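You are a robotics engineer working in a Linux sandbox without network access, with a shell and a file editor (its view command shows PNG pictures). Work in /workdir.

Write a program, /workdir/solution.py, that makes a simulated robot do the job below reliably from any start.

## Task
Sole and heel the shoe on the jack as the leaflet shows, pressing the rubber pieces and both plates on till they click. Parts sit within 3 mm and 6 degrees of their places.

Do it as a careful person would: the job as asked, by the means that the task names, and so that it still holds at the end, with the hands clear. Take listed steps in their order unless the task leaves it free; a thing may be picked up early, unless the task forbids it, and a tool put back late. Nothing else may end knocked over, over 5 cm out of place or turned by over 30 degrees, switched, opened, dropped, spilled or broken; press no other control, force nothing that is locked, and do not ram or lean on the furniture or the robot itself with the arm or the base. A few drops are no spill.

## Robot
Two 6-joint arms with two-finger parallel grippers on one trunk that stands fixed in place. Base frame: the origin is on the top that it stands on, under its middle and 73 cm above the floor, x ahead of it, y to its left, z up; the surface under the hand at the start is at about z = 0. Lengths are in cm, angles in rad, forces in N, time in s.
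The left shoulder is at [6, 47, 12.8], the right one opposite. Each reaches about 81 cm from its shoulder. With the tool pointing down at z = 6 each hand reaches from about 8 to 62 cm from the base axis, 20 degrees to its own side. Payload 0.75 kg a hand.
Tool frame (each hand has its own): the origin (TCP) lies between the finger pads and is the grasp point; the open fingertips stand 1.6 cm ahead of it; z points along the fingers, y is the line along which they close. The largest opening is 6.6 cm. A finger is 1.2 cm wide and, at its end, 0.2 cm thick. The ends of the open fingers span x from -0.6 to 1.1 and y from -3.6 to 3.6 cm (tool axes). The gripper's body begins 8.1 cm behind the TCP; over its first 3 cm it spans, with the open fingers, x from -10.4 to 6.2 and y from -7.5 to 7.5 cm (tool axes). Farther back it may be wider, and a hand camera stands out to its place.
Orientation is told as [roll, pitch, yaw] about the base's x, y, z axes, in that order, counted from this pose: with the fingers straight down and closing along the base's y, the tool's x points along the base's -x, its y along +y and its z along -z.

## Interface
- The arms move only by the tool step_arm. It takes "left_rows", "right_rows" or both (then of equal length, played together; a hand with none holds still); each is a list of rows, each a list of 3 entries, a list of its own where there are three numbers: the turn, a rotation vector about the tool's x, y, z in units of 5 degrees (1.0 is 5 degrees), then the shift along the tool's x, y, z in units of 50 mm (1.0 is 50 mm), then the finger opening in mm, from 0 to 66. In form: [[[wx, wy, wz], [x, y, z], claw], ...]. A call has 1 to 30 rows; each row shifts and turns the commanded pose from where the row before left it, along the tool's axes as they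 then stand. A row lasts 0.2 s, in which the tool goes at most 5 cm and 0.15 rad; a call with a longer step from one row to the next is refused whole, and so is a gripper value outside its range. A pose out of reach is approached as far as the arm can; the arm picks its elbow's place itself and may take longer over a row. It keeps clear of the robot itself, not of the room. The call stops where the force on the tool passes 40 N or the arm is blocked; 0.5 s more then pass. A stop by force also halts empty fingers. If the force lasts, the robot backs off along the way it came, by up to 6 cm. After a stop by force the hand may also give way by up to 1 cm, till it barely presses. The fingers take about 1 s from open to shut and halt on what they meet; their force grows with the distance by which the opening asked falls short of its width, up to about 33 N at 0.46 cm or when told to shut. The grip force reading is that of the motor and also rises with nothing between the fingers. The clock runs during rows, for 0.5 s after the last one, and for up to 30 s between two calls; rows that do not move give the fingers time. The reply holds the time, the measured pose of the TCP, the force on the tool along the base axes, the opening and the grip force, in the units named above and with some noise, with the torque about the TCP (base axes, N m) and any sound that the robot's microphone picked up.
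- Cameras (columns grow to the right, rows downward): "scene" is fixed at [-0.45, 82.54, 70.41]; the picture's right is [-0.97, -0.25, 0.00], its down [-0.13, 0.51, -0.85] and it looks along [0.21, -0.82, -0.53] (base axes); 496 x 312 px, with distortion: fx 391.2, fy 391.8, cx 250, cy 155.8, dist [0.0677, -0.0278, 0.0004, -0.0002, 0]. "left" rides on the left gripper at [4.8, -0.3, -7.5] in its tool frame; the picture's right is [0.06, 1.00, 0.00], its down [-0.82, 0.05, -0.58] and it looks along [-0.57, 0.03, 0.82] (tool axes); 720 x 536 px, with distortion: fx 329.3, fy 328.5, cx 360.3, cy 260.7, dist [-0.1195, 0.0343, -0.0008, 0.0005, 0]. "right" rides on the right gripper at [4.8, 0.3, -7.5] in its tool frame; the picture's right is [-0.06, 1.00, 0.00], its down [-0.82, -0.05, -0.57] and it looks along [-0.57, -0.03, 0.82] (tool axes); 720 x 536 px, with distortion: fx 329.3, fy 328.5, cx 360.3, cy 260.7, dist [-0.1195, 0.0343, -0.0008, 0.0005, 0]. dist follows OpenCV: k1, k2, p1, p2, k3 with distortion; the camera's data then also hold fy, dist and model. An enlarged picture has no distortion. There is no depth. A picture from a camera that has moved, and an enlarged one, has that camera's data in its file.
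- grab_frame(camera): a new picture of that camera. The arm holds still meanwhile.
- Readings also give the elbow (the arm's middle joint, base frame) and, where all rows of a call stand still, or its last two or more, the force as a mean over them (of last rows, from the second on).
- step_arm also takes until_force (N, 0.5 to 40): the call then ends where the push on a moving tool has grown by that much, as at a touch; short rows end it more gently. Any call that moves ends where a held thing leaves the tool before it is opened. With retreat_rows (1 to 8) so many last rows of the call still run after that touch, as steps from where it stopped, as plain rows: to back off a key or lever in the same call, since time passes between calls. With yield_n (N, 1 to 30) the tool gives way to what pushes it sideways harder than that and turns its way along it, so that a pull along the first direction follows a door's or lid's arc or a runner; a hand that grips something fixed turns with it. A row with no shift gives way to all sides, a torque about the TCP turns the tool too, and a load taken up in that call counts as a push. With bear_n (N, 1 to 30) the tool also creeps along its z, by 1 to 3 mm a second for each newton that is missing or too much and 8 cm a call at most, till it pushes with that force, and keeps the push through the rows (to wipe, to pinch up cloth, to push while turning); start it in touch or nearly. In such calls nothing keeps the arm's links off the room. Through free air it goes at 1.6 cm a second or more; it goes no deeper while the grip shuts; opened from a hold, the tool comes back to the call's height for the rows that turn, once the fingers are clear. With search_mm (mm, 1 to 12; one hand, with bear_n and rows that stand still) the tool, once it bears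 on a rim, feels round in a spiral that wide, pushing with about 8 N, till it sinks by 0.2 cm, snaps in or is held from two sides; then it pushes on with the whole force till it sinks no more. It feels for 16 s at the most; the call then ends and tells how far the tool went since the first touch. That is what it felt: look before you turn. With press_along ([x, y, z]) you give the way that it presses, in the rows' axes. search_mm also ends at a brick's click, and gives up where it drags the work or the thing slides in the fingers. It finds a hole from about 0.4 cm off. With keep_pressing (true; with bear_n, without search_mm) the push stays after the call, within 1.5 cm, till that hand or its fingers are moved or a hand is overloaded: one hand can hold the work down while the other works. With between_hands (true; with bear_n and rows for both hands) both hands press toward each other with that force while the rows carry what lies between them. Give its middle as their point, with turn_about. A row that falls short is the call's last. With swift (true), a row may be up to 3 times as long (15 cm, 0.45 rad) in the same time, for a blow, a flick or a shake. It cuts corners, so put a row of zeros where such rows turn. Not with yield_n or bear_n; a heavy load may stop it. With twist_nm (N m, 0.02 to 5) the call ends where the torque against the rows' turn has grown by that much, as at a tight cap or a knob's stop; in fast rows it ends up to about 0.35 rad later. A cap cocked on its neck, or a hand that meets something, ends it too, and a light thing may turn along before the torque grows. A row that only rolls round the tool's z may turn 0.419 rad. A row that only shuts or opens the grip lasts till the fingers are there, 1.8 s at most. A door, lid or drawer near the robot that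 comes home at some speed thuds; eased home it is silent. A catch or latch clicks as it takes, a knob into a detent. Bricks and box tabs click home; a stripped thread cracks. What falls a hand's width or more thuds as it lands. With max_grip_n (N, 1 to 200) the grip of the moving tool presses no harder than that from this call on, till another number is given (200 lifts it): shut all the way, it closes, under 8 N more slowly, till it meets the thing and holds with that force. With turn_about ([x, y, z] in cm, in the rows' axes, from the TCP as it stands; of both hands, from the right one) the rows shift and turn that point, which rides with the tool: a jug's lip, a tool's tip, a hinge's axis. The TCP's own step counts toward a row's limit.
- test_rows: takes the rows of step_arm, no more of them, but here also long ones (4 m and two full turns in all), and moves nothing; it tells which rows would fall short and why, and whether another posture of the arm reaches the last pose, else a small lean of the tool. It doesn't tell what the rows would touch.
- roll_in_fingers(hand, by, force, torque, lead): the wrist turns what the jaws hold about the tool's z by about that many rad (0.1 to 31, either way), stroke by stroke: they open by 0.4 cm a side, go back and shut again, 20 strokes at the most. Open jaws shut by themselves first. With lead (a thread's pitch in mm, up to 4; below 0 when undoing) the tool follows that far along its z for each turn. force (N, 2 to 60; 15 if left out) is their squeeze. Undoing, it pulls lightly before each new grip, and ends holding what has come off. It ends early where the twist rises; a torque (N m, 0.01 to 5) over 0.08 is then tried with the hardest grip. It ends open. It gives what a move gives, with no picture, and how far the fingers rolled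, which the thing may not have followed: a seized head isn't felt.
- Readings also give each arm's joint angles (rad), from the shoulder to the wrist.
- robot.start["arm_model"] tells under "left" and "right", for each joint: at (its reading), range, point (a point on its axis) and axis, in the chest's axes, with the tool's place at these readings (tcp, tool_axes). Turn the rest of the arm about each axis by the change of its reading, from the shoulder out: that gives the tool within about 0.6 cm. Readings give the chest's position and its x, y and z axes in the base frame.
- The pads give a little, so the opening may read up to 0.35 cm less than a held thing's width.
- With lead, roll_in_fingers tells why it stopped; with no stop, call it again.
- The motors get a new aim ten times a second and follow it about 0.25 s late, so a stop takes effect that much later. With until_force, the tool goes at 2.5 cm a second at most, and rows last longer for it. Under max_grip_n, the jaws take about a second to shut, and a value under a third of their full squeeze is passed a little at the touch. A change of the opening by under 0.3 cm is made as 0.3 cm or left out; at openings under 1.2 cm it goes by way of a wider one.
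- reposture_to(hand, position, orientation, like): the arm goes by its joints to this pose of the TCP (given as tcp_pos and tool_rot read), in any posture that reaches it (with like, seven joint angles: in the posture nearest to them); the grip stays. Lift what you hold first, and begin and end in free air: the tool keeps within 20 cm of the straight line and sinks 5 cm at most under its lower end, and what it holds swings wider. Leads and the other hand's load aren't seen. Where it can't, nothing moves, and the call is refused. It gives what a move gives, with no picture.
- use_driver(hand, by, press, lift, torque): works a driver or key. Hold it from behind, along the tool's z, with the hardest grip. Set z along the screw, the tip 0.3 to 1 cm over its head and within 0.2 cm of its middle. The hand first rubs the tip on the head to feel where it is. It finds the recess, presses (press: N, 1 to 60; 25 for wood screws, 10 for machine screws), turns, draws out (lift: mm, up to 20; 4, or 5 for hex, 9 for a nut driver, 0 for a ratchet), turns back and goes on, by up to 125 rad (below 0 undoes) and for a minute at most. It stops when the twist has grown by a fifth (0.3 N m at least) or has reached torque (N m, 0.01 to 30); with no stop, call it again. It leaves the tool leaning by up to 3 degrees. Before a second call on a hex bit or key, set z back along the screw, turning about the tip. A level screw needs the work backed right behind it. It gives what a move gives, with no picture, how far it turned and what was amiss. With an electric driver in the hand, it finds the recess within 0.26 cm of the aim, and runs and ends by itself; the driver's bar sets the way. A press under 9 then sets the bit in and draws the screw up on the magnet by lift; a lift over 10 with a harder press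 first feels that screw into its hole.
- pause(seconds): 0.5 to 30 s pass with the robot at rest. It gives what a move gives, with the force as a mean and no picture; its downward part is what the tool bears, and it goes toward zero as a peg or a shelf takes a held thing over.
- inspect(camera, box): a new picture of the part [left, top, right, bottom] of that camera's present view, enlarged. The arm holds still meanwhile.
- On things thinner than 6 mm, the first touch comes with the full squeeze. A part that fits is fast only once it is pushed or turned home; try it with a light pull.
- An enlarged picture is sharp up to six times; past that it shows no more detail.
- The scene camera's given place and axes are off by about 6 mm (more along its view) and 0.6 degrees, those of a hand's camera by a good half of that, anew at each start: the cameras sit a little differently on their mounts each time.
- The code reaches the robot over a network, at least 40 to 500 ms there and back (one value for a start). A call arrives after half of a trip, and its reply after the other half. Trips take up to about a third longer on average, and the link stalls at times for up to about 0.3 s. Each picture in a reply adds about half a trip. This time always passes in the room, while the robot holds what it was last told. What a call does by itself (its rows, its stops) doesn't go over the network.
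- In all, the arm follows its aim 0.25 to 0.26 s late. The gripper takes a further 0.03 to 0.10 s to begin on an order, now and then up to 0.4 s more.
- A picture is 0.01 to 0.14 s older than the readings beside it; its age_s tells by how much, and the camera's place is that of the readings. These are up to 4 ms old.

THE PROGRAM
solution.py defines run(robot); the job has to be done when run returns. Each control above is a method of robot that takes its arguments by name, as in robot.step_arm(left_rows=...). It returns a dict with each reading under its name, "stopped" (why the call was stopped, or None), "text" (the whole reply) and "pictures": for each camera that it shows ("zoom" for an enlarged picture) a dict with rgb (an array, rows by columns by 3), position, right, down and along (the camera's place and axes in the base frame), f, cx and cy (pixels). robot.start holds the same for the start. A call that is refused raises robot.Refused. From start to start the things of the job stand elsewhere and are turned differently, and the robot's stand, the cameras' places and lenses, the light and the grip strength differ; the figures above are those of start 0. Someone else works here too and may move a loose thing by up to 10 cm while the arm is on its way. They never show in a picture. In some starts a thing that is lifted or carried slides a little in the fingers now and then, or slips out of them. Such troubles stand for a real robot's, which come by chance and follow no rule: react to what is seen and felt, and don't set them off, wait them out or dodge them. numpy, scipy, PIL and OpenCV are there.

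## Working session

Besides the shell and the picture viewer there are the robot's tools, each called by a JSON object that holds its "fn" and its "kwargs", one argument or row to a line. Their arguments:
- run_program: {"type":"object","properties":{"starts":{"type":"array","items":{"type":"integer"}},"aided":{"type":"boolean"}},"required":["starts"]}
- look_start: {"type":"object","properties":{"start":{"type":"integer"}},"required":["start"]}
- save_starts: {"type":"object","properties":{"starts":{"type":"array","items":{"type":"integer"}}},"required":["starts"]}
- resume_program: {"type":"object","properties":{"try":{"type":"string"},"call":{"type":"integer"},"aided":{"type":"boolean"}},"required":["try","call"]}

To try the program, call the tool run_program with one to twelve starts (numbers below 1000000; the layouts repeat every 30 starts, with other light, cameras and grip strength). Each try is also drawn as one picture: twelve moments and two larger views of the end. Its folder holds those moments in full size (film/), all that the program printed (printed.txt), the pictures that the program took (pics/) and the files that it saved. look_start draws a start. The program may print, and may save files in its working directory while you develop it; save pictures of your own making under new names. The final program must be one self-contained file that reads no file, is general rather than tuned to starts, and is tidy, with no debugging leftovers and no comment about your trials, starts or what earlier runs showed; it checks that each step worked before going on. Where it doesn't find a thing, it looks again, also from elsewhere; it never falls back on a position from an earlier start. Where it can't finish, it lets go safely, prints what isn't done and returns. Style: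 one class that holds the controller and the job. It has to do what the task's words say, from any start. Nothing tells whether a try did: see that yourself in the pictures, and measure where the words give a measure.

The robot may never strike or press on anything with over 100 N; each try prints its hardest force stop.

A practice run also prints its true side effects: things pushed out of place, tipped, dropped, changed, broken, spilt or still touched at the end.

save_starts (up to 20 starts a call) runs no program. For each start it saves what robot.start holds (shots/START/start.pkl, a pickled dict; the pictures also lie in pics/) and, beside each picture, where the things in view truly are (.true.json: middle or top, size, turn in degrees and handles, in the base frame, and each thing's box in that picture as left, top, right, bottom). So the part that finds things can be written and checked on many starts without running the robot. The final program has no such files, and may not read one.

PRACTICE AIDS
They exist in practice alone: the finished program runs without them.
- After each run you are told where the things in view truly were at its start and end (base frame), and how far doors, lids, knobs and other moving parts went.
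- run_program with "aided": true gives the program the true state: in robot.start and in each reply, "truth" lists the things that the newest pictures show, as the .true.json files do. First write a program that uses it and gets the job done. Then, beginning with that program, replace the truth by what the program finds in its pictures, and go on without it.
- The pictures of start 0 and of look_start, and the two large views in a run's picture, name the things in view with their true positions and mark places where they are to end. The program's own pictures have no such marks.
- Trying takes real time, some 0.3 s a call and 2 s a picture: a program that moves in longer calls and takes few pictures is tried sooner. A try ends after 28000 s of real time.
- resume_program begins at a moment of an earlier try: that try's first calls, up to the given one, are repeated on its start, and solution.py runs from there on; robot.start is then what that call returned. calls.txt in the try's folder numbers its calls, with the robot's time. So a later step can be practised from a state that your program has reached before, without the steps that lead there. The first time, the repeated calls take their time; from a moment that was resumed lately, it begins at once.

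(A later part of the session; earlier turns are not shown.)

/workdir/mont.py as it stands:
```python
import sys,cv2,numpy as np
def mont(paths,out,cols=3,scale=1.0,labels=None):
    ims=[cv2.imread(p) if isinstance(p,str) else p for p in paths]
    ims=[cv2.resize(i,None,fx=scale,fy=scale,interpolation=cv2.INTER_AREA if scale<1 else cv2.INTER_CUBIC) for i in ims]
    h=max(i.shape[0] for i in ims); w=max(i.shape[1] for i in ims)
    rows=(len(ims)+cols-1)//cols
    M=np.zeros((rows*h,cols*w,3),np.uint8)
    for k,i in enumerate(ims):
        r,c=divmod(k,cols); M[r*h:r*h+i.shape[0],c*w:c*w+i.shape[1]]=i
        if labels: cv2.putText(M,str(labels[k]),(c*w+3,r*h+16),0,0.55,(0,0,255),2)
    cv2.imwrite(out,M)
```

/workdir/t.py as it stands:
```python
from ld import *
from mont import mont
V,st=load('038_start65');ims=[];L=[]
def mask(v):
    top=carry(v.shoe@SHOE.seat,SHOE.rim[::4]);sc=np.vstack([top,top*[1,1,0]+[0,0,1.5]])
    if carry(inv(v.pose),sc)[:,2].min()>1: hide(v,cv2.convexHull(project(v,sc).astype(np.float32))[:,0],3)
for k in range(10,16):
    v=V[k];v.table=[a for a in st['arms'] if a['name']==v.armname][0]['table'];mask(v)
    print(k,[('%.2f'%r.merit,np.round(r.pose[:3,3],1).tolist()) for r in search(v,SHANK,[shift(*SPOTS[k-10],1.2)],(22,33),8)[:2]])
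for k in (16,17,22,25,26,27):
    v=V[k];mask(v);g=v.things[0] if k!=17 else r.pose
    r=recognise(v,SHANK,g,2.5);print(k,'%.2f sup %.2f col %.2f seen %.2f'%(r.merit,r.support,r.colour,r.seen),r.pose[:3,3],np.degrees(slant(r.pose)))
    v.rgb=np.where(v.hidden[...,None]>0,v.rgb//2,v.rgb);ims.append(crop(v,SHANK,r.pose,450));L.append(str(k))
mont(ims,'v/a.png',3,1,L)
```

```bash
cd /workdir && cat src/c_vision.py
```

```text
# ---------------------------------------------------------------------------- seeing


def project(view, points):
    local = carry(inv(view.pose), points)
    return view.centre + view.f * local[:, :2] / np.maximum(local[:, 2:], 0.5)


def pixels_at(image, places):
    places = np.clip(places, -1e4, 1e4).astype(np.float32).reshape(len(places), -1, 2)
    return cv2.remap(image, places, None, cv2.INTER_LINEAR, borderMode=cv2.BORDER_REPLICATE)


def in_sight(view, points):
    return pixels_at(view.hidden, project(view, points))[:, 0] == 0


def hide(view, polygon, margin):
    """Mark what lies behind a polygon of pixels, so that no edge is taken from there."""
    polygon = np.clip(polygon, -1e4, 1e4).astype(np.int32)
    cv2.fillPoly(view.hidden, [polygon], 255)
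    cv2.polylines(view.hidden, [polygon], True, 255, 2 * int(margin))


def hide_part(view, part, pose):
    for z in (0.0, part.thick):
        hide(view, project(view, carry(pose, part.rim + [0, 0, z])), 5)


def rim_edges(part, eye, f):
    """The edges of a part's rim that a camera at eye can tell apart, as (points, directions, weights)."""
    sight = eye - part.rim
    distance = norm(sight, axis=1)
    over = (sight * part.up).sum(axis=1) > part.thick / 2
    apart = (sight * part.out).sum(axis=1) / distance * part.thick * f / distance
    behind = apart > (4 if part.shiny else 0.7)
    crease = ~behind | (apart > 4)
    shares = (1.0, 0.4) if part.shiny else (0.3, 1.0)
    for shown, top, weight in ((crease, over, np.where(behind, shares[0], 1.0)), (behind, ~over, shares[1])):
        shown = shown & (part.weight > 0)
        yield (part.rim + np.outer(top, [0, 0, part.thick]))[shown], part.along[shown], (part.weight * weight)[shown]


def pin_edges(foot, top, eye):
    """The far half of a pin's blunt tip, and its two flanks under the taper."""
    away = unit((top - eye) * [1, 1, 0])
    across = np.cross(away, [0, 0, 1])
    angle = np.linspace(0, np.pi, 7)[:, None]
    yield (top + PIN_TIP * (np.cos(angle) * across + np.sin(angle) * away),
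           np.cos(angle) * away - np.sin(angle) * across, np.ones(7))
    drops = np.outer(np.arange(0.25, (top - foot)[2] - 0.1, 0.15), [0, 0, 1])
    for sign in (-1, 1):
        yield top + sign * PIN_RADIUS * across - drops, unit(drops), np.ones(len(drops))


def edges(part, eye, f):
    """All edges of a model for a camera at eye (in its frame): points, directions and weights."""
    found = [(part.marks, part.marks_along, np.ones(len(part.marks)))]
    if part.rim is not None:
        found = [(part.marks + [0, 0, part.thick * (eye[2] > 0)], *found[0][1:]), *rim_edges(part, eye, f)]
        points, along, facing = part.details.transpose(1, 0, 2)
        shown = ((unit(eye - points) * facing).sum(axis=1) > 0.3) & (f > 22 * norm(eye - points, axis=1))
        found.append((points[shown], along[shown], np.ones(shown.sum())))
    for foot, top in part.pins:
        found += pin_edges(foot, top, eye)
    for piece, pose in part.pieces:
        points, along, weight = edges(piece, carry(inv(pose), eye), f)
        found.append((carry(pose, points), along @ pose[:3, :3].T, weight))
    return [np.concatenate(column) for column in zip(*found)]


def nearest_edges(view, points, along, reach):
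    """For each model point, the image edge across it: normal, distance in pixels, strength."""
    place = project(view, points)
    way = unit(project(view, points + 0.01 * along) - place)
    normal = np.c_[way[:, 1], -way[:, 0]]
    steps = np.arange(-reach - 2, reach + 2.01, 0.5)
    lines = place[:, None] + steps[:, None] * normal[:, None]
    strips = [pixels_at(view.image, lines + k * way[:, None]) for k in (-1.5, 0.0, 1.5)]
    slope = 2 * norm(gaussian_filter1d(sum(strips) / 3, 1.2, axis=1, order=1), axis=2)
    drift = norm(gaussian_filter1d(strips[2] - strips[0], 1.2, axis=1), axis=2) / 3
    peak = (slope > np.roll(slope, 1, axis=1)) & (slope >= np.roll(slope, -1, axis=1))
    peak &= (slope > view.faint) & (slope > 1.5 * drift) & (np.abs(steps) <= reach)
    peak &= pixels_at(view.hidden, lines) == 0
    merit = peak * np.sqrt(slope) * np.exp(-0.5 * (steps / (0.6 * reach)) ** 2)
    best, each = merit.argmax(axis=1).clip(1, len(steps) - 2), np.arange(len(points))
    before, at, after = (slope[each, best + k] for k in (-1, 0, 1))
    distance = steps[best] + 0.25 * (before - after) / np.minimum(before - 2 * at + after, -1e-6)
    found = merit.max(axis=1) > 0
    return normal, np.where(found, distance, 0.0), np.where(found, at, 0.0)


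def fit(view, part, guess, spread, reach):
    """Pull a part's edges onto those of the picture.

    spread is how far off the guess may be (a twist), reach how far away in cm edges are sought.
    The result tells the pose, how well the picture fixes it, the share of the edges in sight
    and the share of those that the picture bears out.
    """
    pose, prior = guess, np.diag(1 / np.square(spread))
    scale = view.f / max(norm(guess[:3, 3] - view.pose[:3, 3]), 5.0)
    finest = max(2.0, 0.04 * scale)
    widest = np.clip(reach * scale, finest, 30.0)
    for width in np.r_[widest, np.geomspace(widest, finest, 7), finest]:
        points, along, weight = edges(part, carry(inv(pose), view.pose[:3, 3]), view.f)
        points, along = carry(pose, points), along @ pose[:3, :3].T
        visible = in_sight(view, points)
        normal, distance, strength = nearest_edges(view, points, along, width)
        local = carry(inv(view.pose), points)
        depth = np.maximum(local[:, 2:], 0.5)
        pull = np.c_[normal, -(normal * local[:, :2] / depth).sum(axis=1)] * view.f / depth @ view.pose[:3, :3].T
        rows = np.c_[np.cross(points - pose[:3, 3], pull), pull]
        trust = visible * weight * np.minimum(strength / (3 * view.faint), 1) / (1 + (distance / (0.3 * width)) ** 2)
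        trust /= (0.5 * width) ** 2
        information = rows.T @ (rows * trust[:, None])
        drawn = twist_between(pose, guess, pose[:3, 3])
        step = np.linalg.solve(information + prior, rows.T @ (trust * distance) + prior @ drawn)
        pose = twisted(pose, step, pose[:3, 3])
    borne = (strength > 0) * np.exp(-np.square(distance / (0.5 * finest)))
    seen = (weight * visible).sum()
    return Record(pose=pose, information=information, seen=seen / weight.sum(),
                  support=(weight * visible * borne).sum() / max(seen, 1.0))


def direction_maps(image, blur, faint):
    """Twelve maps of how strongly the picture has an edge whose normal points each way."""
    gx, gy = (cv2.Sobel(image, -1, *order) / 8 for order in ((1, 0), (0, 1)))
    cos2, sin2 = (gx * gx - gy * gy).sum(axis=2), 2 * (gx * gy).sum(axis=2)
    power = np.hypot(cos2, sin2) + 1e-9
    gain = np.minimum(np.sqrt(power) / faint, 1) / power
    cos2, sin2 = (cv2.GaussianBlur(channel * gain, (0, 0), blur) for channel in (cos2, sin2))
    return [cos2 * float(np.cos(2 * a)) + sin2 * float(np.sin(2 * a)) for a in np.arange(12) * np.pi / 12]


def best_shifts(maps, places, kinds, weights, size):
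    """Score of a template at each of size (columns, rows) shifts; places count from the maps' corner."""
    total = np.zeros(size[::-1], np.float32)
    for (x, y), kind, weight in zip(np.round(places).astype(int), kinds, weights):
        cv2.scaleAdd(maps[kind][y:y + size[1], x:x + size[0]], float(weight), total, total)
    return total


def tone(colours):
    """Redness, blueness and brightness, such that a colour cast or an exposure only shifts them."""
    red, green, blue = np.moveaxis(np.log(colours + 8), -1, 0)
    return np.stack([red - green, blue - green, green], axis=-1)


def likeness(view, part, colours):
    """How near some colours are to a part's, from 0 to 1; in a close view the hand may shade it."""
    if part.colour is None or view.table is None:
        return np.ones(colours.shape[:-1], np.float32)
    mean, spread = part.colour
    miss = tone(colours) - view.table - mean
    miss -= np.clip(miss[..., 2:] / SHADE[2], 0, view.shade) * SHADE
    return (1 + np.square(miss / spread).sum(axis=-1) / 8) ** -2


def upper_face(part, pose):
    """Points on the face of a part that is uppermost at a pose."""
    side = part.rim[part.out @ pose[2, :3] > 0.8][::5] + [0, 0, part.thick / 2]
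    return carry(pose, side if len(side) else part.inner)


def plan_maps(view, part, sheet, shape):
    """The picture laid out on a plane: its direction maps, and last its likeness to a part's colour."""
    local = (inv(view.pose) @ sheet)[:3, [0, 1, 3]]
    warp = np.array([[view.f, 0, view.centre[0]], [0, view.f, view.centre[1]], [0, 0, 1]]) @ local
    finer = view.f * norm(sheet[:3, 0]) / norm(local @ [shape[0] / 2, shape[1] / 2, 1])
    flags = cv2.INTER_LINEAR | cv2.WARP_INVERSE_MAP
    image = cv2.warpPerspective(cv2.GaussianBlur(view.image, (0, 0), 0.4 * finer), warp, shape, flags=flags)
    blind = cv2.warpPerspective(view.hidden, warp, shape, flags=flags, borderValue=255) > 0
    blind |= np.add.outer(local[2, 1] * np.arange(shape[1]), local[2, 0] * np.arange(shape[0])) + local[2, 2] < 1
    blind = cv2.dilate(blind.astype(np.uint8), np.ones((3, 3))) > 0
    maps = direction_maps(image, 1.0, 2.5 * view.faint) + [likeness(view, part, image)]
    return [np.where(blind, 0.2, layer).astype(np.float32) for layer in maps]


def sweep(view, part, planes, half, yaws, count, lie=np.eye(4)):
    """The likeliest poses of a part that lies on one of some planes, up to half = (x, y) from its origin."""
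    scale = min(30 / part.size, 6.0)
    border = int(part.size * scale) + 3
    size = np.round(2 * np.array(half) * scale).astype(int) + 1
    picks = np.searchsorted(np.cumsum(part.weight), (np.arange(48) + 0.5) / 48 * part.weight.sum())
    every = len(part.marks) // 16 + 1
    points = carry(lie, np.vstack([part.rim[picks], part.marks[::every]]) + [0, 0, part.thick])
    along = carry(lie, np.vstack([part.along[picks], part.marks_along[::every]]))
    inner = upper_face(part, lie)
    weights = np.r_[np.full(len(points), 1 / len(points)), np.full(len(inner), 0.6 / len(inner))]
    found = []
    for plane in planes:
        sheet = plane @ shift(*-np.array(half) - border / scale, points[:, 2].mean()) @ np.diag([1 / scale] * 3 + [1])
        maps = plan_maps(view, part, sheet, tuple(int(n) for n in size + 2 * border))
        if maps[12].max() < 0.25:
            continue
        for yaw in yaws:
            kinds = np.round((np.arctan2(along[:, 1], along[:, 0]) + yaw) * 12 / np.pi + 6).astype(int) % 12
            places = carry(turn(z=yaw), np.vstack([points, inner]))[:, :2] * scale + border
            score = best_shifts(maps, places, np.r_[kinds, [12] * len(inner)], weights, size)
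            for _ in range(count):
                _, value, _, place = cv2.minMaxLoc(score)
                found.append((value, plane @ shift(*np.array(place) / scale - half) @ turn(z=yaw) @ lie))
                cv2.circle(score, place, int(1.5 * scale), -1.0, -1)
    kept = []
    for _, pose in sorted(found, key=lambda entry: -entry[0]):
        if all(departure(part, pose, other) > 0.45 * part.size for other in kept):
            kept.append(pose)
            if len(kept) == count:
                break
    return kept


def departure(part, pose, other):
    """How far any point of a part's rim lies from where it would at another pose that looks the same."""
    rim = part.rim[::8]
    return min(norm(carry(pose @ twin, rim) - carry(other, rim), axis=1).max() for twin in part.twins)


def judge(view, part, guess, spread, reach):
    """A fit with its merit: how well edges and colour speak for the part being there."""
    result = fit(view, part, guess, spread, reach)
    inner = upper_face(part, result.pose)
    shown = in_sight(view, inner)
    colour = np.median(likeness(view, part, pixels_at(view.image, project(view, inner))[shown, 0])) if shown.any() else 0
    result.colour = colour
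    result.merit = result.support * colour**0.3 * min(1.0, 0.4 + 0.75 * result.seen) * (result.seen > 0.3)
    return result


def search(view, part, planes, half, count=4, lies=None):
    """Fits of a part, at any yaw, on some planes; the best comes first."""
    yaws = np.arange(0, 2 * np.pi, 0.09)
    guesses = [pose for lie in lies or part.lies for pose in sweep(view, part, planes, half, yaws, count, lie)]
    results = [judge(view, part, guess, [0.12] * 3 + [0.8] * 3, 0.3 + 0.06 * part.size) for guess in guesses]
    return sorted(results, key=lambda result: -result.merit)


def search_by_holes(view, part, plane):
    """Fits of a part wherever two dark spots lie as far apart as its holes: on white, little else of it may show."""
    radius = int(0.55 * view.f / norm(plane[:3, 3] - view.pose[:3, 3])) + 1
    ring = cv2.circle(np.zeros((2 * radius + 1,) * 2, np.uint8), (radius, radius), radius, 1)
    grey = view.image.sum(axis=2)
    spots = (grey < 0.7 * cv2.erode(grey, ring)) & (view.hidden == 0)
    places = (cv2.connectedComponentsWithStats(spots.astype(np.uint8))[3][1:] - view.centre) / view.f
    rays = np.c_[places, np.ones(len(places))] @ view.pose[:3, :3].T
    points = view.pose[:3, 3] + rays * (plane[2, 3] - view.pose[2, 3]) / np.minimum(rays[:, 2:], -0.1)

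    def frame(a, b):
        return shift(*(a + b) / 2) @ turn(z=np.arctan2(*(b - a)[1::-1]))

    own = carry(inv(part.seat), part.places) + [0, 0, part.thick]
        if abs(norm(a - b) - norm(own[0] - own[1])) < 0.25:
            result = judge(view, part, frame(a, b) @ inv(frame(*own)), [0.03] * 3 + [0.15] * 3, 0.2)
            result.merit = (0.6 + 0.4 * result.support) * min(result.colour / 0.15, 1)
            yield result


def finger_model(opening):
    points = np.vstack([np.linspace(start, end, count + 2)[1:-1] for start, end, count in FINGER_EDGES])
    along = np.vstack([np.tile(unit(np.subtract(end, start)), (count, 1)) for start, end, count in FINGER_EDGES])
    return sketch(both_fingers(points, opening), both_fingers(along, 0))


def find_fingers(view, tool, opening):
    """Where the fingers are in a picture, as a fit of the tool frame."""
    model = finger_model(opening)
    span = int(0.16 * view.f)
    maps = [np.pad(layer, 400) for layer in direction_maps(view.image, 2.0, 6 * view.faint)]
    fits = []
    for ahead in np.arange(-1.5, 1.6, 0.25):
        guess = shift(*ahead * view.pose[:3, 2]) @ tool
        place = project(view, carry(guess, model.marks))
        way = project(view, carry(guess, model.marks + 0.01 * model.marks_along)) - place
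        kinds = np.round(np.arctan2(way[:, 1], way[:, 0]) * 12 / np.pi + 6).astype(int) % 12
        score = best_shifts(maps, place + 400 - span, kinds, np.ones(len(kinds)), np.array([2 * span + 1] * 2))
        aside = (np.array(cv2.minMaxLoc(score)[3]) - span) / view.f * (9.5 + ahead)
        fits.append(fit(view, model, shift(*view.pose[:3, :2] @ aside) @ guess, [0.008] * 3 + [0.4] * 3, 0.3))
    return max(fits, key=lambda result: result.support)


def polish(view, part, best, spread):
    """Jolt a fit in turn along each of its freedoms, to free it from edges that are not the part's."""
    for _ in range(4):
        middle = best.pose[:3, 3]
        ray, axes = middle - view.pose[:3, 3], best.pose[:3, :3].T
        jolts = [np.r_[0, 0, 0, way] for way in (0.1 * part.size * axes[0], 0.2 * axes[1], 0.04 * ray)]
        jolts += [np.r_[0.15 * axis, 0, 0, 0] for axis in axes[:2]]
        tried = [judge(view, part, twisted(best.pose, sign * jolt, middle), spread, 0.15 + 0.04 * part.size)
                 for jolt in jolts for sign in (1, -1)]
        before, best = best, max(tried + [best], key=lambda result: result.merit)
        if best.merit < before.merit + 0.02:
            break
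    return best


def recognise(view, part, guess, half):
    """The best fit of a part near where it was last seen, also if it now leans or lies otherwise."""
    def credit(result):
        return result.merit * np.exp(min(carry(result.pose, part.rim)[:, 2].min() + 0.4, 0))

    spread, place = [0.12] * 3 + [0.6] * 3, shift(*guess[:2, 3], max(guess[2, 3], 0.2))
    guesses = [guess] + sweep(view, part, [guess], (half, half), np.arange(-0.2, 0.21, 0.08), 3)
    guesses += [pose @ turn(z=np.pi) for pose in guesses if part is PAD]
    results = [judge(view, part, pose, spread, 0.3 + 0.06 * part.size) for pose in guesses]
    level = [shift(z=z) @ place for z in (0, -1.2, -2.4, 1.5) if place[2, 3] + z > -0.4]
    leaning = [place @ turn(lean * np.cos(way), lean * np.sin(way)) for lean, step in ((0.3, 1.05), (0.65, 0.7))
               for way in np.arange(0, 6.2, step)]
    for planes in (level, leaning, None):
        best = max(results, key=credit)
        best = max(best, polish(view, part, best, spread), key=credit)
        if credit(best) > 0.66 and best.support > 0.75 or planes is None:
            return best
        results = [best] + search(view, part, planes, (half, half), 5)


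def absorb(thing, view, result):
    """Take a fit as a thing's pose, bettered by what earlier views told unless it has moved since."""
    pose, middle = result.pose, result.pose[:3, 3]
    ray = middle - view.pose[:3, 3]
    doubt = inv(result.information / 10 + np.diag([20.0] * 3 + [1.0] * 3)) + np.diag([0.012**2] * 3 + [0.0] * 3)
    doubt[3:, 3:] += np.outer(ray, ray) * (0.02 if thing.part.shiny else 0.012) ** 2
    if thing.view is not None:
        earlier = min((thing.pose @ twin for twin in thing.part.twins), key=lambda other: norm(other - pose))
        miss = twist_between(pose, earlier, middle)
        moved = min(norm(view.q - thing.view.q), 2.0) if view.arm is thing.view.arm else 2.0
        both = inv(doubt + thing.doubt + np.diag([(0.002 + 0.003 * moved) ** 2] * 3 + [(0.015 + 0.12 * moved) ** 2] * 3))
        if miss @ both @ miss < 30:
            pose, doubt = twisted(pose, doubt @ both @ miss, middle), doubt - doubt @ both @ doubt
    thing.pose, thing.doubt, thing.view, thing.sure = pose, doubt, view, True


def as_felt(view, pose, higher):
    """A pose put right by a height that was felt; a picture errs mostly along its line of sight."""
    ray = unit(pose[:3, 3] - view.pose[:3, 3])
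    way = ray * ray[2] + [0, 0, 0.1]
    return shift(*way * higher / way[2]) @ pose
```

```bash
cd /workdir && cat src/b_shapes.py | cut -c1-200 | grep -v '^ *[-0-9(\[][-0-9., ()\[\]]*$' | head -250
```

```text
# ---------------------------------------------------------------------------- the shoe and its parts
# Shoe frame: origin under the middle of the shoe at the height of the heel seat, x to the toe.

SEAT_HEIGHT = 13.25
STATIONS = -12.5 * np.cos(np.arange(25) * np.pi / 24)
INNER_SIDE = [-0.4, -0.92, -1.6, -2.21, -2.71, -3.03, -3.095, -3.055, -2.905, -2.65, -2.46, -2.66, -3.085,
              -3.62, -4.18, -4.48, -4.51, -4.465, -4.3, -3.89, -3.33, -2.7, -2.05, -1.41, -0.97]
OUTER_SIDE = [0.41, 0.915, 1.595, 2.205, 2.695, 3.01, 3.075, 3.04, 2.99, 3.01, 3.115, 3.42, 3.755,
              4.1, 4.42, 4.51, 4.33, 4.1, 3.735, 3.14, 2.42, 1.66, 0.93, 0.24, -0.21]
HEEL_PINS = [(-9.997, -0.004), (-7.367, -0.004)]
TOE_PINS = [(10.618, 0.758), (10.618, -1.635)]
PAD_HOLES = [(3.54, -0.04), (7.73, -0.04)]
BRASS_HOLES = [(-10.946, 1.295), (-10.946, -1.303)]
PIN_RADIUS, PIN_TIP, HEEL_PIN_TOP, TOE_PIN_TOP = 0.19, 0.115, 3.08, 2.72


def rise(x):
    """Height of the bare shoe over its heel seat."""
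    return np.interp(x, [-5.24, -3.975, 0.25, 1.52], [0.0, 0.185, 1.62, 1.805])


def sole_outline(end=12.5):
    x = np.r_[STATIONS[STATIONS < end], end]
    return np.vstack([np.c_[x, np.interp(x, STATIONS, INNER_SIDE)],
                      np.c_[x, np.interp(x, STATIONS, OUTER_SIDE)][::-1]])


def rounded(middle, half_length, half_width, corner, steps=1, rear=None):
    """A rectangle whose corners are cut off in so many steps along a circle."""
    points = []
    radii = (corner, rear or corner, rear or corner, corner)
    for quarter, (sign, corner) in enumerate(zip(((1, 1), (-1, 1), (-1, -1), (1, -1)), radii)):
        angle = (quarter + np.linspace(0, 1, steps + 1)) * np.pi / 2
        centre = np.multiply(sign, (half_length - corner, half_width - corner))
        points.append(centre + corner * np.c_[np.cos(angle), np.sin(angle)])
    return np.vstack(points) + middle


def holes(places, radius=0.25):
    return [rounded(place, radius, radius, radius, 3) for place in places]


def sample(polygon, height, spacing):
    """Points along a polygon that lies on a surface, and the directions of its sides there."""
    points, along = [], []
    for start, end in zip(polygon, np.roll(polygon, -1, axis=0)):
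        length = norm(end - start)
        count = int(np.ceil(length / spacing - 1e-6))
        points += [start + (end - start) * (k + 0.5) / count for k in range(count)]
        along += [unit(end - start)] * count
    points, along = np.array(points), np.array(along)
    slope = (height(points[:, 0] + 0.01 * along[:, 0]) - height(points[:, 0])) / 0.01
    return np.c_[points, height(points[:, 0])], unit(np.c_[along, slope])


def stitches(side, inset):
    """Both edges of each stitch along one side of the outsole."""
    x = np.linspace(-4.5, 11.9, 800)
    seam = np.c_[x, np.interp(x, STATIONS, side) + inset, rise(x) + 0.5]
    way = np.gradient(seam, axis=0)
    length = np.cumsum(norm(way, axis=1))
    return [(seam[k] + np.cross(unit(way[k]), (0, 0, edge)), unit(way[k]), (0, 0, 1))
            for k in np.searchsorted(length, np.arange(0, length[-1], 0.45)) for edge in (-0.057, 0.057)]


def ribs(middle, face):
    """The foot and the top of both flanks of each rib on the grip pad."""
    return [((middle + 0.706 * k + 0.2 * flank, y, face + z), (0, 1, 0), (flank, 0, 0))
            for k, flank, y, z in itertools.product(range(-3, 4), (-1, 1), (-1.4, -0.5, 0.5, 1.4), (0, 0.1))]


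def slab(name, outline, thick, level=0.0, bent=False, marks=(), details=(), places=(), pegs=0.0, spacing=0.2, **more):
    """A flat part, drawn counterclockwise in the shoe frame where it belongs.

    Its own frame lies in the middle of its underside. marks are holes or hollows in its faces, and
    details are edges that show only from near by, each as (point, direction, the way it faces).
    More may be told:
    colour   mean and spread of its tone against the table's
    lies     how it may rest on a table
    twins    the turns that leave it the same
    grips    the lines (x, y, direction) across which it may be pinched
    gates    the x at which the fingers may come down, where the grips are nearly too wide for them
    bite     the height of the fingertips over its underside
    deeper   how much farther they go where there is room under it
    squeeze  the most force to pinch it with
    places   where pins or pegs hold it
    entry    the height over its seat at which these engage
    pegs     the length of its own pegs
    topples  how it tips over on them
    sunk     whether it drops into a hollow
    soft     whether a pinch squeezes it
    combs    the lines across which it may stand proud of that hollow
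    press    where to press it for the click
    """
    outline = np.array(outline, float)
    middle = (outline.min(axis=0) + outline.max(axis=0)) / 2
    base = rise(middle[0]) if bent else 0.0

    def height(x):
        return rise(x + middle[0]) - base if bent else np.zeros_like(x)

    def slope(x):
        return (height(x + 0.05) - height(x - 0.05)) / 0.1

    outline = outline - middle
    rim, along = sample(outline, height, spacing)
    out = unit(np.c_[along[:, 1], -along[:, 0], np.zeros(len(rim))])
    sector = np.round(np.arctan2(out[:, 1], out[:, 0]) / (np.pi / 2)).astype(int) % 4
    lines = [sample(np.array(mark) - middle, height, spacing) for mark in marks]
    inner = np.vstack([rim[:: len(rim) // 12, :2] * [k, k - 0.15] for k in (0.4, 0.75)])
    usual = dict(pins=[], pieces=[], colour=None, shiny=False, lies=[np.eye(4)], twins=[np.eye(4)], bite=0.1,
                 deeper=0.03, squeeze=200, entry=thick, topples=np.eye(4), sunk=False, soft=False, combs=[], press=[],
                 gates=[])
    return Record(name=name, thick=thick, height=height, slope=slope, rim=rim, along=along,
                  out=out, up=unit(np.c_[-slope(rim[:, 0]), np.zeros(len(rim)), np.ones(len(rim))]),
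                  weight=len(rim) / 4 / np.bincount(sector)[sector],
                  marks=np.vstack([np.zeros((0, 3))] + [points for points, _ in lines]),
                  marks_along=np.vstack([np.zeros((0, 3))] + [way for _, way in lines]),
                  details=np.reshape(details, (-1, 3, 3)) - [(*middle, level + base), (0, 0, 0), (0, 0, 0)],
                  inner=np.c_[inner, height(inner[:, 0]) + thick], size=norm(rim, axis=1).max(),
                  places=np.array([(x, y, level + base + height(x - middle[0])) for x, y in places]),
                  pegs=pegs, feet=np.array([(*place - middle, -pegs) for place in places if pegs]).reshape(-1, 3),
                  seat=shift(*middle, level + base), **{**usual, **more})


def sketch(marks=np.zeros((0, 3)), along=np.zeros((0, 3)), pins=(), pieces=()):
    """A model with no rim of its own: lines, pins as (foot, top), and (part, pose) pieces."""
    return Record(rim=None, marks=marks, marks_along=along, pins=pins, pieces=pieces)


def squeezed(part, share):
    """A soft part as it looks when it is pinched to a share of its width."""
    narrow = [1.0, share, 1.0]
    return Record(**{**vars(part), **{key: vars(part)[key] * narrow for key in ("rim", "marks", "details", "inner")}})


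def half_turns(thick, *axes):
    return [np.eye(4)] + [shift(z=thick / 2) @ turn(*np.pi * np.eye(3)[axis]) @ shift(z=-thick / 2) for axis in axes]


def under(part, pose, points, margin=0.0):
    """Which of some points lie within a part's outline, seen from above."""
    outline = carry(pose, part.rim)[:, :2].astype(np.float32)
    return np.array([cv2.pointPolygonTest(outline, (float(x), float(y)), True) > -margin for x, y, _ in points], bool)


def blocks_of(part, pose, depth=0.0):
    """Boxes that enclose a part, slice by slice, and what lies so deep under it."""
    x = part.rim[:, 0]
    cuts = np.linspace(x.min(), x.max(), int(np.ptp(x) / 1.8) + 2)
    found = []
    for start, end in zip(cuts, cuts[1:]):
        low, high = part.height(np.array([start, end]))
        frame = shift(start, 0, low) @ turn(y=-np.arctan2(high - low, end - start))
        across = part.rim[(x > start - 0.1) & (x < end + 0.1), 1]
        found.append(block(pose @ frame, (0, across.min(), -depth),
                           (np.hypot(end - start, high - low), across.max(), part.thick)))
    return found


def holds_of(part, lines, bite, tilts=np.arange(-0.84, 0.85, 0.12)):
    """Every way to set the fingers astride a part across some lines, with their tips at the height of bite.

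    Each has the tool's pose in the part's frame, its pose as it comes down, the width there, the normal of the
    face that is turned to the hand, a cost, and whether it is near enough to the middle to carry the part level.
    """
    found = []
    for rank, (x, y, direction) in enumerate(lines):
        frame = shift(*(x, y) - part.seat[:2, 3]) @ turn(z=direction)
        local = carry(inv(frame), part.rim)
        span = local[np.abs(local[:, 0]) < 0.5, 1]
        x, y, _ = carry(frame, (0, (span.max() + span.min()) / 2, 0))
        middle = shift(x, y, part.height(x)) @ turn(y=-np.arctan(part.slope(x))) @ turn(z=direction) @ shift(z=part.thick / 2)
        faces = [(middle @ turn(y=flip), np.ptp(span), part.thick) for flip in (0, np.pi)]
        faces += [(middle @ turn(x=roll), part.thick, 0.7) for roll in (np.pi / 2, -np.pi / 2) if np.ptp(span) < 2]
        for (face, width, depth), side, tilt in itertools.product(faces, (0, np.pi), tilts):
            corner = shift(-0.4 * np.tanh(tilt / 0.3), 0, bite - depth / 2 + 0.5 * abs(np.sin(tilt)))
            tool = face @ turn(z=side) @ corner @ turn(y=tilt) @ DOWN
            gates = [shift(gate - part.seat[0, 3] - x) @ tool for gate in part.gates] or [tool]
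            found += [(tool, gate, width, face[:3, 2], 0.15 * (rank + k) + 1.5 * tilt**2, abs(x) < 4.5)
                      for k, gate in enumerate(gates)]
    return Record(**dict(zip(("tool", "gate", "width", "up", "cost", "firm"), map(np.array, zip(*found)))))


def touches_at(point, tilts, rim=None):
    """Every way to set the fingertips at a point of a part's frame, told like its holds.

    They are shut, or if the part's rim is given, spread as far as they both stay well on its face.
    """
    ways = list(itertools.product(np.arange(8) * np.pi / 4, tilts))
    frames = [shift(*point) @ turn(z=yaw) for yaw, _ in ways]
    tools = np.array([frame @ shift(-0.4 * np.tanh(tilt / 0.3), 0, 0.5 * abs(np.sin(tilt))) @ turn(y=tilt) @ DOWN
                      for frame, (_, tilt) in zip(frames, ways)])
    spreads = np.zeros(len(ways))
    if rim is not None:
        outlines = [np.abs(carry(inv(frame), rim)) for frame in frames]
        spreads = np.minimum([1.2 * outline[outline[:, 0] < 0.6, 1].min() for outline in outlines], 4.5)
    return Record(tool=tools, gate=tools, width=spreads - 1.0, up=np.tile([0, 0, 1], (len(ways), 1)),
                  cost=1 + tools[:, 2, 2] + 0.3 * (spreads.max() - spreads))


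def fingertips(tool, opening):
    """The corners of both fingers' ends."""
    return carry(tool, both_fingers([(-0.5, 0.1, 0), (0.5, 0.1, 0)], opening))


TAN = (0.13, -0.2, 0.03), (0.03, 0.06, 0.17)
BROWN = (0.16, 0.018, -0.45), (0.035, 0.035, 0.18)
BLACK = (-0.115, 0.213, -0.88), (0.03, 0.035, 0.22)
STEEL = (-0.105, 0.185, 0.15), (0.03, 0.04, 0.35)
WHITE = (-0.09, 0.15, 0.3), (0.03, 0.04, 0.2)
SHADE = np.array([0.04, -0.07, -0.55])
HEEL = dict(grips=[(-8.45, 0, 0), (-7.8, 0, 0.01)], gates=[-6.1, -10.4], places=HEEL_PINS)

SHOE = slab("shoe", sole_outline(), 0.0, bent=True, spacing=0.3,
            marks=[rounded((5.88, -0.062), 2.965, 2.467, 1.193), rounded((-1.863, 0.38), 4.49, 0.77, 0.0)])
SHOE.pins = [carry(inv(SHOE.seat), [(x, y, rise(x)), (x, y, top)])
             for places, top in ((HEEL_PINS, HEEL_PIN_TOP), (TOE_PINS, TOE_PIN_TOP)) for x, y in places]
SHANK = slab("steel shank", rounded((-1.863, 0.38), 4.4, 0.7, 0.29), 0.3, -0.3, bent=True, spacing=0.12,
             colour=STEEL, shiny=True, twins=half_turns(0.3, 1),
             lies=[turn(y=0.24), turn(x=np.pi / 2) @ turn(y=0.24), turn(x=-np.pi / 2) @ turn(y=0.24)],
             grips=[(x, 0.38, 0) for x in (-1.863, -0.7, -3.0, 0.9, -4.6)], bite=-0.03, deeper=0.15,
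             sunk=True, combs=[(1.3, 0.38, 0), (-4.7, 0.38, 0)])
CORK = slab("cork filler", rounded((5.88, -0.062), 2.895, 2.395, 1.19), 0.4, 1.405,
            colour=((0.21, -0.225, -0.27), (0.04, 0.05, 0.2)), twins=half_turns(0.4, 0, 1, 2),
            grips=[(5.88, -0.062, k * np.pi / 2) for k in (0, 1)] + [(5.88 + x, -0.062, 0) for x in (-1.1, 1.1)],
            deeper=0.3, sunk=True, combs=[(7.3, -0.062, 0), (4.45, -0.062, 0)])
OUTSOLE = slab("leather outsole", sole_outline(), 0.5, 0.0, bent=True, spacing=0.3,
               marks=holes(HEEL_PINS + TOE_PINS + PAD_HOLES), colour=TAN, lies=[turn(y=0.1)],
               details=stitches(INNER_SIDE, 0.48) + stitches(OUTER_SIDE, -0.48),
               grips=[(-3.6, 0, 0.06), (-2.7, 0, 0.03), (-5.2, 0, 0.08), (-7.2, 0, 0.03)], bite=0.05,
               deeper=0.45, places=HEEL_PINS, entry=HEEL_PIN_TOP)
LIFTS = [slab(f"{kind} heel lift", sole_outline(-5.38), 0.5, level, marks=holes(HEEL_PINS, 0.28), colour=colour,
              deeper=0.35, entry=HEEL_PIN_TOP - level, **HEEL)
         for level, (kind, colour) in zip((0.5, 1.0, 1.5, 2.0), [("brown", BROWN), ("tan", TAN)] * 2)]
RUBBER = slab("rubber heel piece", sole_outline(-5.38), 0.6, 2.5, marks=holes(HEEL_PINS + BRASS_HOLES), colour=BLACK,
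              soft=True, bite=0.15, deeper=0.3, entry=HEEL_PIN_TOP - 2.5, press=[(-8.68, 0), *HEEL_PINS], **HEEL)
BRASS = slab("brass heel plate", [(-12.28, 0.87), (-12.28, -0.87), (-11.95, -1.43), (-11.45, -1.95), (-10.9, -2.32),
                                  (-10.25, -2.6), (-9.65, -2.735), (-9.65, 2.735), (-10.25, 2.6), (-10.9, 2.32),
                                  (-11.45, 1.95), (-11.95, 1.43)], 0.4, 3.1, spacing=0.15,
             colour=((0.12, -0.75, 0.0), (0.1, 0.25, 0.35)), shiny=True, grips=[(-11, 0, np.pi / 2)],
             places=BRASS_HOLES, entry=0.4, pegs=0.4, topples=turn(y=0.35), press=[(-10.9, 0), *BRASS_HOLES])
PAD = slab("rubber grip pad", rounded((5.635, -0.04), 3.295, 2.69, 1.8, 4, 1.37), 0.4, 2.305, colour=BLACK, soft=True,
           details=ribs(5.635, 2.705), grips=[(x, 0, 0) for x in (5.5, 4.4, 6.6)], deeper=0.15, squeeze=16, places=PAD_HOLES,
           entry=0.45, pegs=0.45, press=[(5.635, -0.04), *PAD_HOLES])
TOE = slab("steel toe plate", [(9.63, -3.755), (10.45, -3.28), (11.1, -2.795), (11.55, -2.34), (11.97, -1.865),
                               (12.345, -1.23), (12.345, 0.0), (11.97, 0.74), (11.55, 1.305), (11.1, 1.84),
                               (10.45, 2.47), (9.63, 3.07)], 0.4, 2.305, marks=holes(TOE_PINS), spacing=0.15,
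           colour=STEEL, shiny=True, grips=[(11, -0.6, np.pi / 2)],
```

```bash
cd /workdir && python t.py && cat ld.py
```

```text
10 [('0.66', [27.8, 18.9, 1.7]), ('0.53', [26.4, 26.0, 1.5])]
11 [('0.65', [29.3, 19.2, 2.8]), ('0.52', [43.9, 27.1, 1.3])]
12 [('0.62', [52.0, 68.2, 2.3]), ('0.57', [39.4, 70.2, 1.5])]
13 [('0.58', [31.6, 48.8, 0.6]), ('0.57', [31.1, 46.8, 0.6])]
14 [('0.50', [17.5, -38.1, 1.0]), ('0.47', [28.0, -42.9, 1.0])]
15 [('0.61', [20.5, -42.8, 0.4]), ('0.55', [14.4, -46.6, 0.9])]
16 0.47 sup 0.67 col 0.45 seen 0.66 [32.287 21.961  2.084] 13.701012098315534
17 0.41 sup 0.63 col 0.41 seen 0.61 [33.185 22.742  3.662] 18.826709659963328
22 0.46 sup 0.66 col 0.44 seen 0.66 [31.728 21.994  1.608] 14.241659440493798
25 0.43 sup 0.54 col 0.46 seen 1.00 [30.359 21.993  1.154] 32.71403059838614
26 0.46 sup 0.60 col 0.85 seen 0.54 [26.593 18.794  1.343] 93.02485885739425
27 0.47 sup 0.68 col 0.30 seen 0.79 [28.843 16.328  1.534] 12.17030811203868
import pickle,cv2,numpy as np,glob
from cob import *
np.set_printoptions(precision=3,suppress=True,linewidth=200)
def load(run,bare=False):
    V,st=pickle.load(open(f'/workdir/runs/{run}/views.pkl','rb'));out=[]
    for d in V:
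        d=dict(d);d.setdefault('tag','');d.setdefault('shade',1.);v=Record(**d);v.arm=Record(name=d['armname'],gap=d['gap'],mount=d['mount'],table=d['table'],held=None)
        v.image=cv2.GaussianBlur(v.rgb.astype(np.float32),(0,0),.7);v.hidden=np.zeros(v.rgb.shape[:2],np.uint8)
        if not bare: Cobbler.hide_fingers(v)
        out.append(v)
    return out,st
def bgr(v): return v.rgb[:,:,::-1].copy()
def draw(im,v,part,pose,col=(0,0,255),s=1,off=(0,0)):
    p,_,_=edges(part,carry(inv(pose),v.pose[:3,3]),v.f)
    for u in (project(v,carry(pose,p))-off+.5)*s-.5: cv2.circle(im,tuple(int(x) for x in np.round(np.clip(u,-1e4,1e4)*8)),6,col,-1,cv2.LINE_AA,3)
    return im
def crop(v,part,pose,size=400,margin=1.25,dots=True,more=()):
    u=project(v,carry(pose,part.rim));c=(u.min(0)+u.max(0))/2;h=np.ptp(u,axis=0).max()/2*margin+6;s=size/2/h
    im=cv2.warpAffine(bgr(v),np.array([[s,0,-(c[0]-h)*s+s/2-.5],[0,s,-(c[1]-h)*s+s/2-.5]]),(size,size),flags=cv2.INTER_CUBIC)
    if dots:
        draw(im,v,part,pose,(0,0,255),s,c-h)
        for p2,q in more: draw(im,v,p2,q,(0,255,0),s,c-h)
    return im
def rectify(v,plane,half,scale):
    size=(int(2*half[0]*scale),int(2*half[1]*scale))
    sheet=plane@shift(-half[0],half[1],0)@np.diag([1/scale,-1/scale,1,1])
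    warp=np.array([[v.f,0,v.centre[0]],[0,v.f,v.centre[1]],[0,0,1]])@(inv(v.pose)@sheet)[:3,[0,1,3]]
    return cv2.warpPerspective(bgr(v),warp,size,flags=cv2.INTER_CUBIC|cv2.WARP_INVERSE_MAP)
def grid(im,half,scale,step=1,col=(0,200,0)):
    o=im.copy()
    for x in np.arange(-50,50,step):
        u=int(round((x+half[0])*scale));cv2.line(o,(u,0),(u,9999),col,1);cv2.putText(im,'%g'%x,(u+1,10),0,.35,(0,0,255));cv2.putText(o,'%g'%x,(u+1,10),0,.35,(0,0,255))
        u=int(round((half[1]-x)*scale));cv2.line(o,(0,u),(9999,u),col,1);cv2.putText(im,'%g'%x,(0,u-1),0,.35,(0,0,255));cv2.putText(o,'%g'%x,(0,u-1),0,.35,(0,0,255))
    return cv2.addWeighted(im,.6,o,.4,0)
def table(v):
    X=np.array([(x,y,0) for x in range(8,50,2) for y in range(-56,58,2)],float)
    return np.median(tone(pixels_at(v.image,project(v,X[in_sight(v,X)]))[:,0]),0)
def load15(run):
    V,st=load(run);tr={(t['name'],tuple(t['centre'])):t for v in V for t in v.truth or []}
    d=st['shoe'][:3,3]-[*[t for t in tr.values() if t['name']=='lasted shoe'][0]['centre'][:2],13.35]
    for v in V: v.table=np.median([table(w) for w in V if w.tag=='survey' and w.arm.name==v.arm.name],0)
    return V,d
P={p.name:p for p in LEAFLET_ORDER[::-1]}
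```

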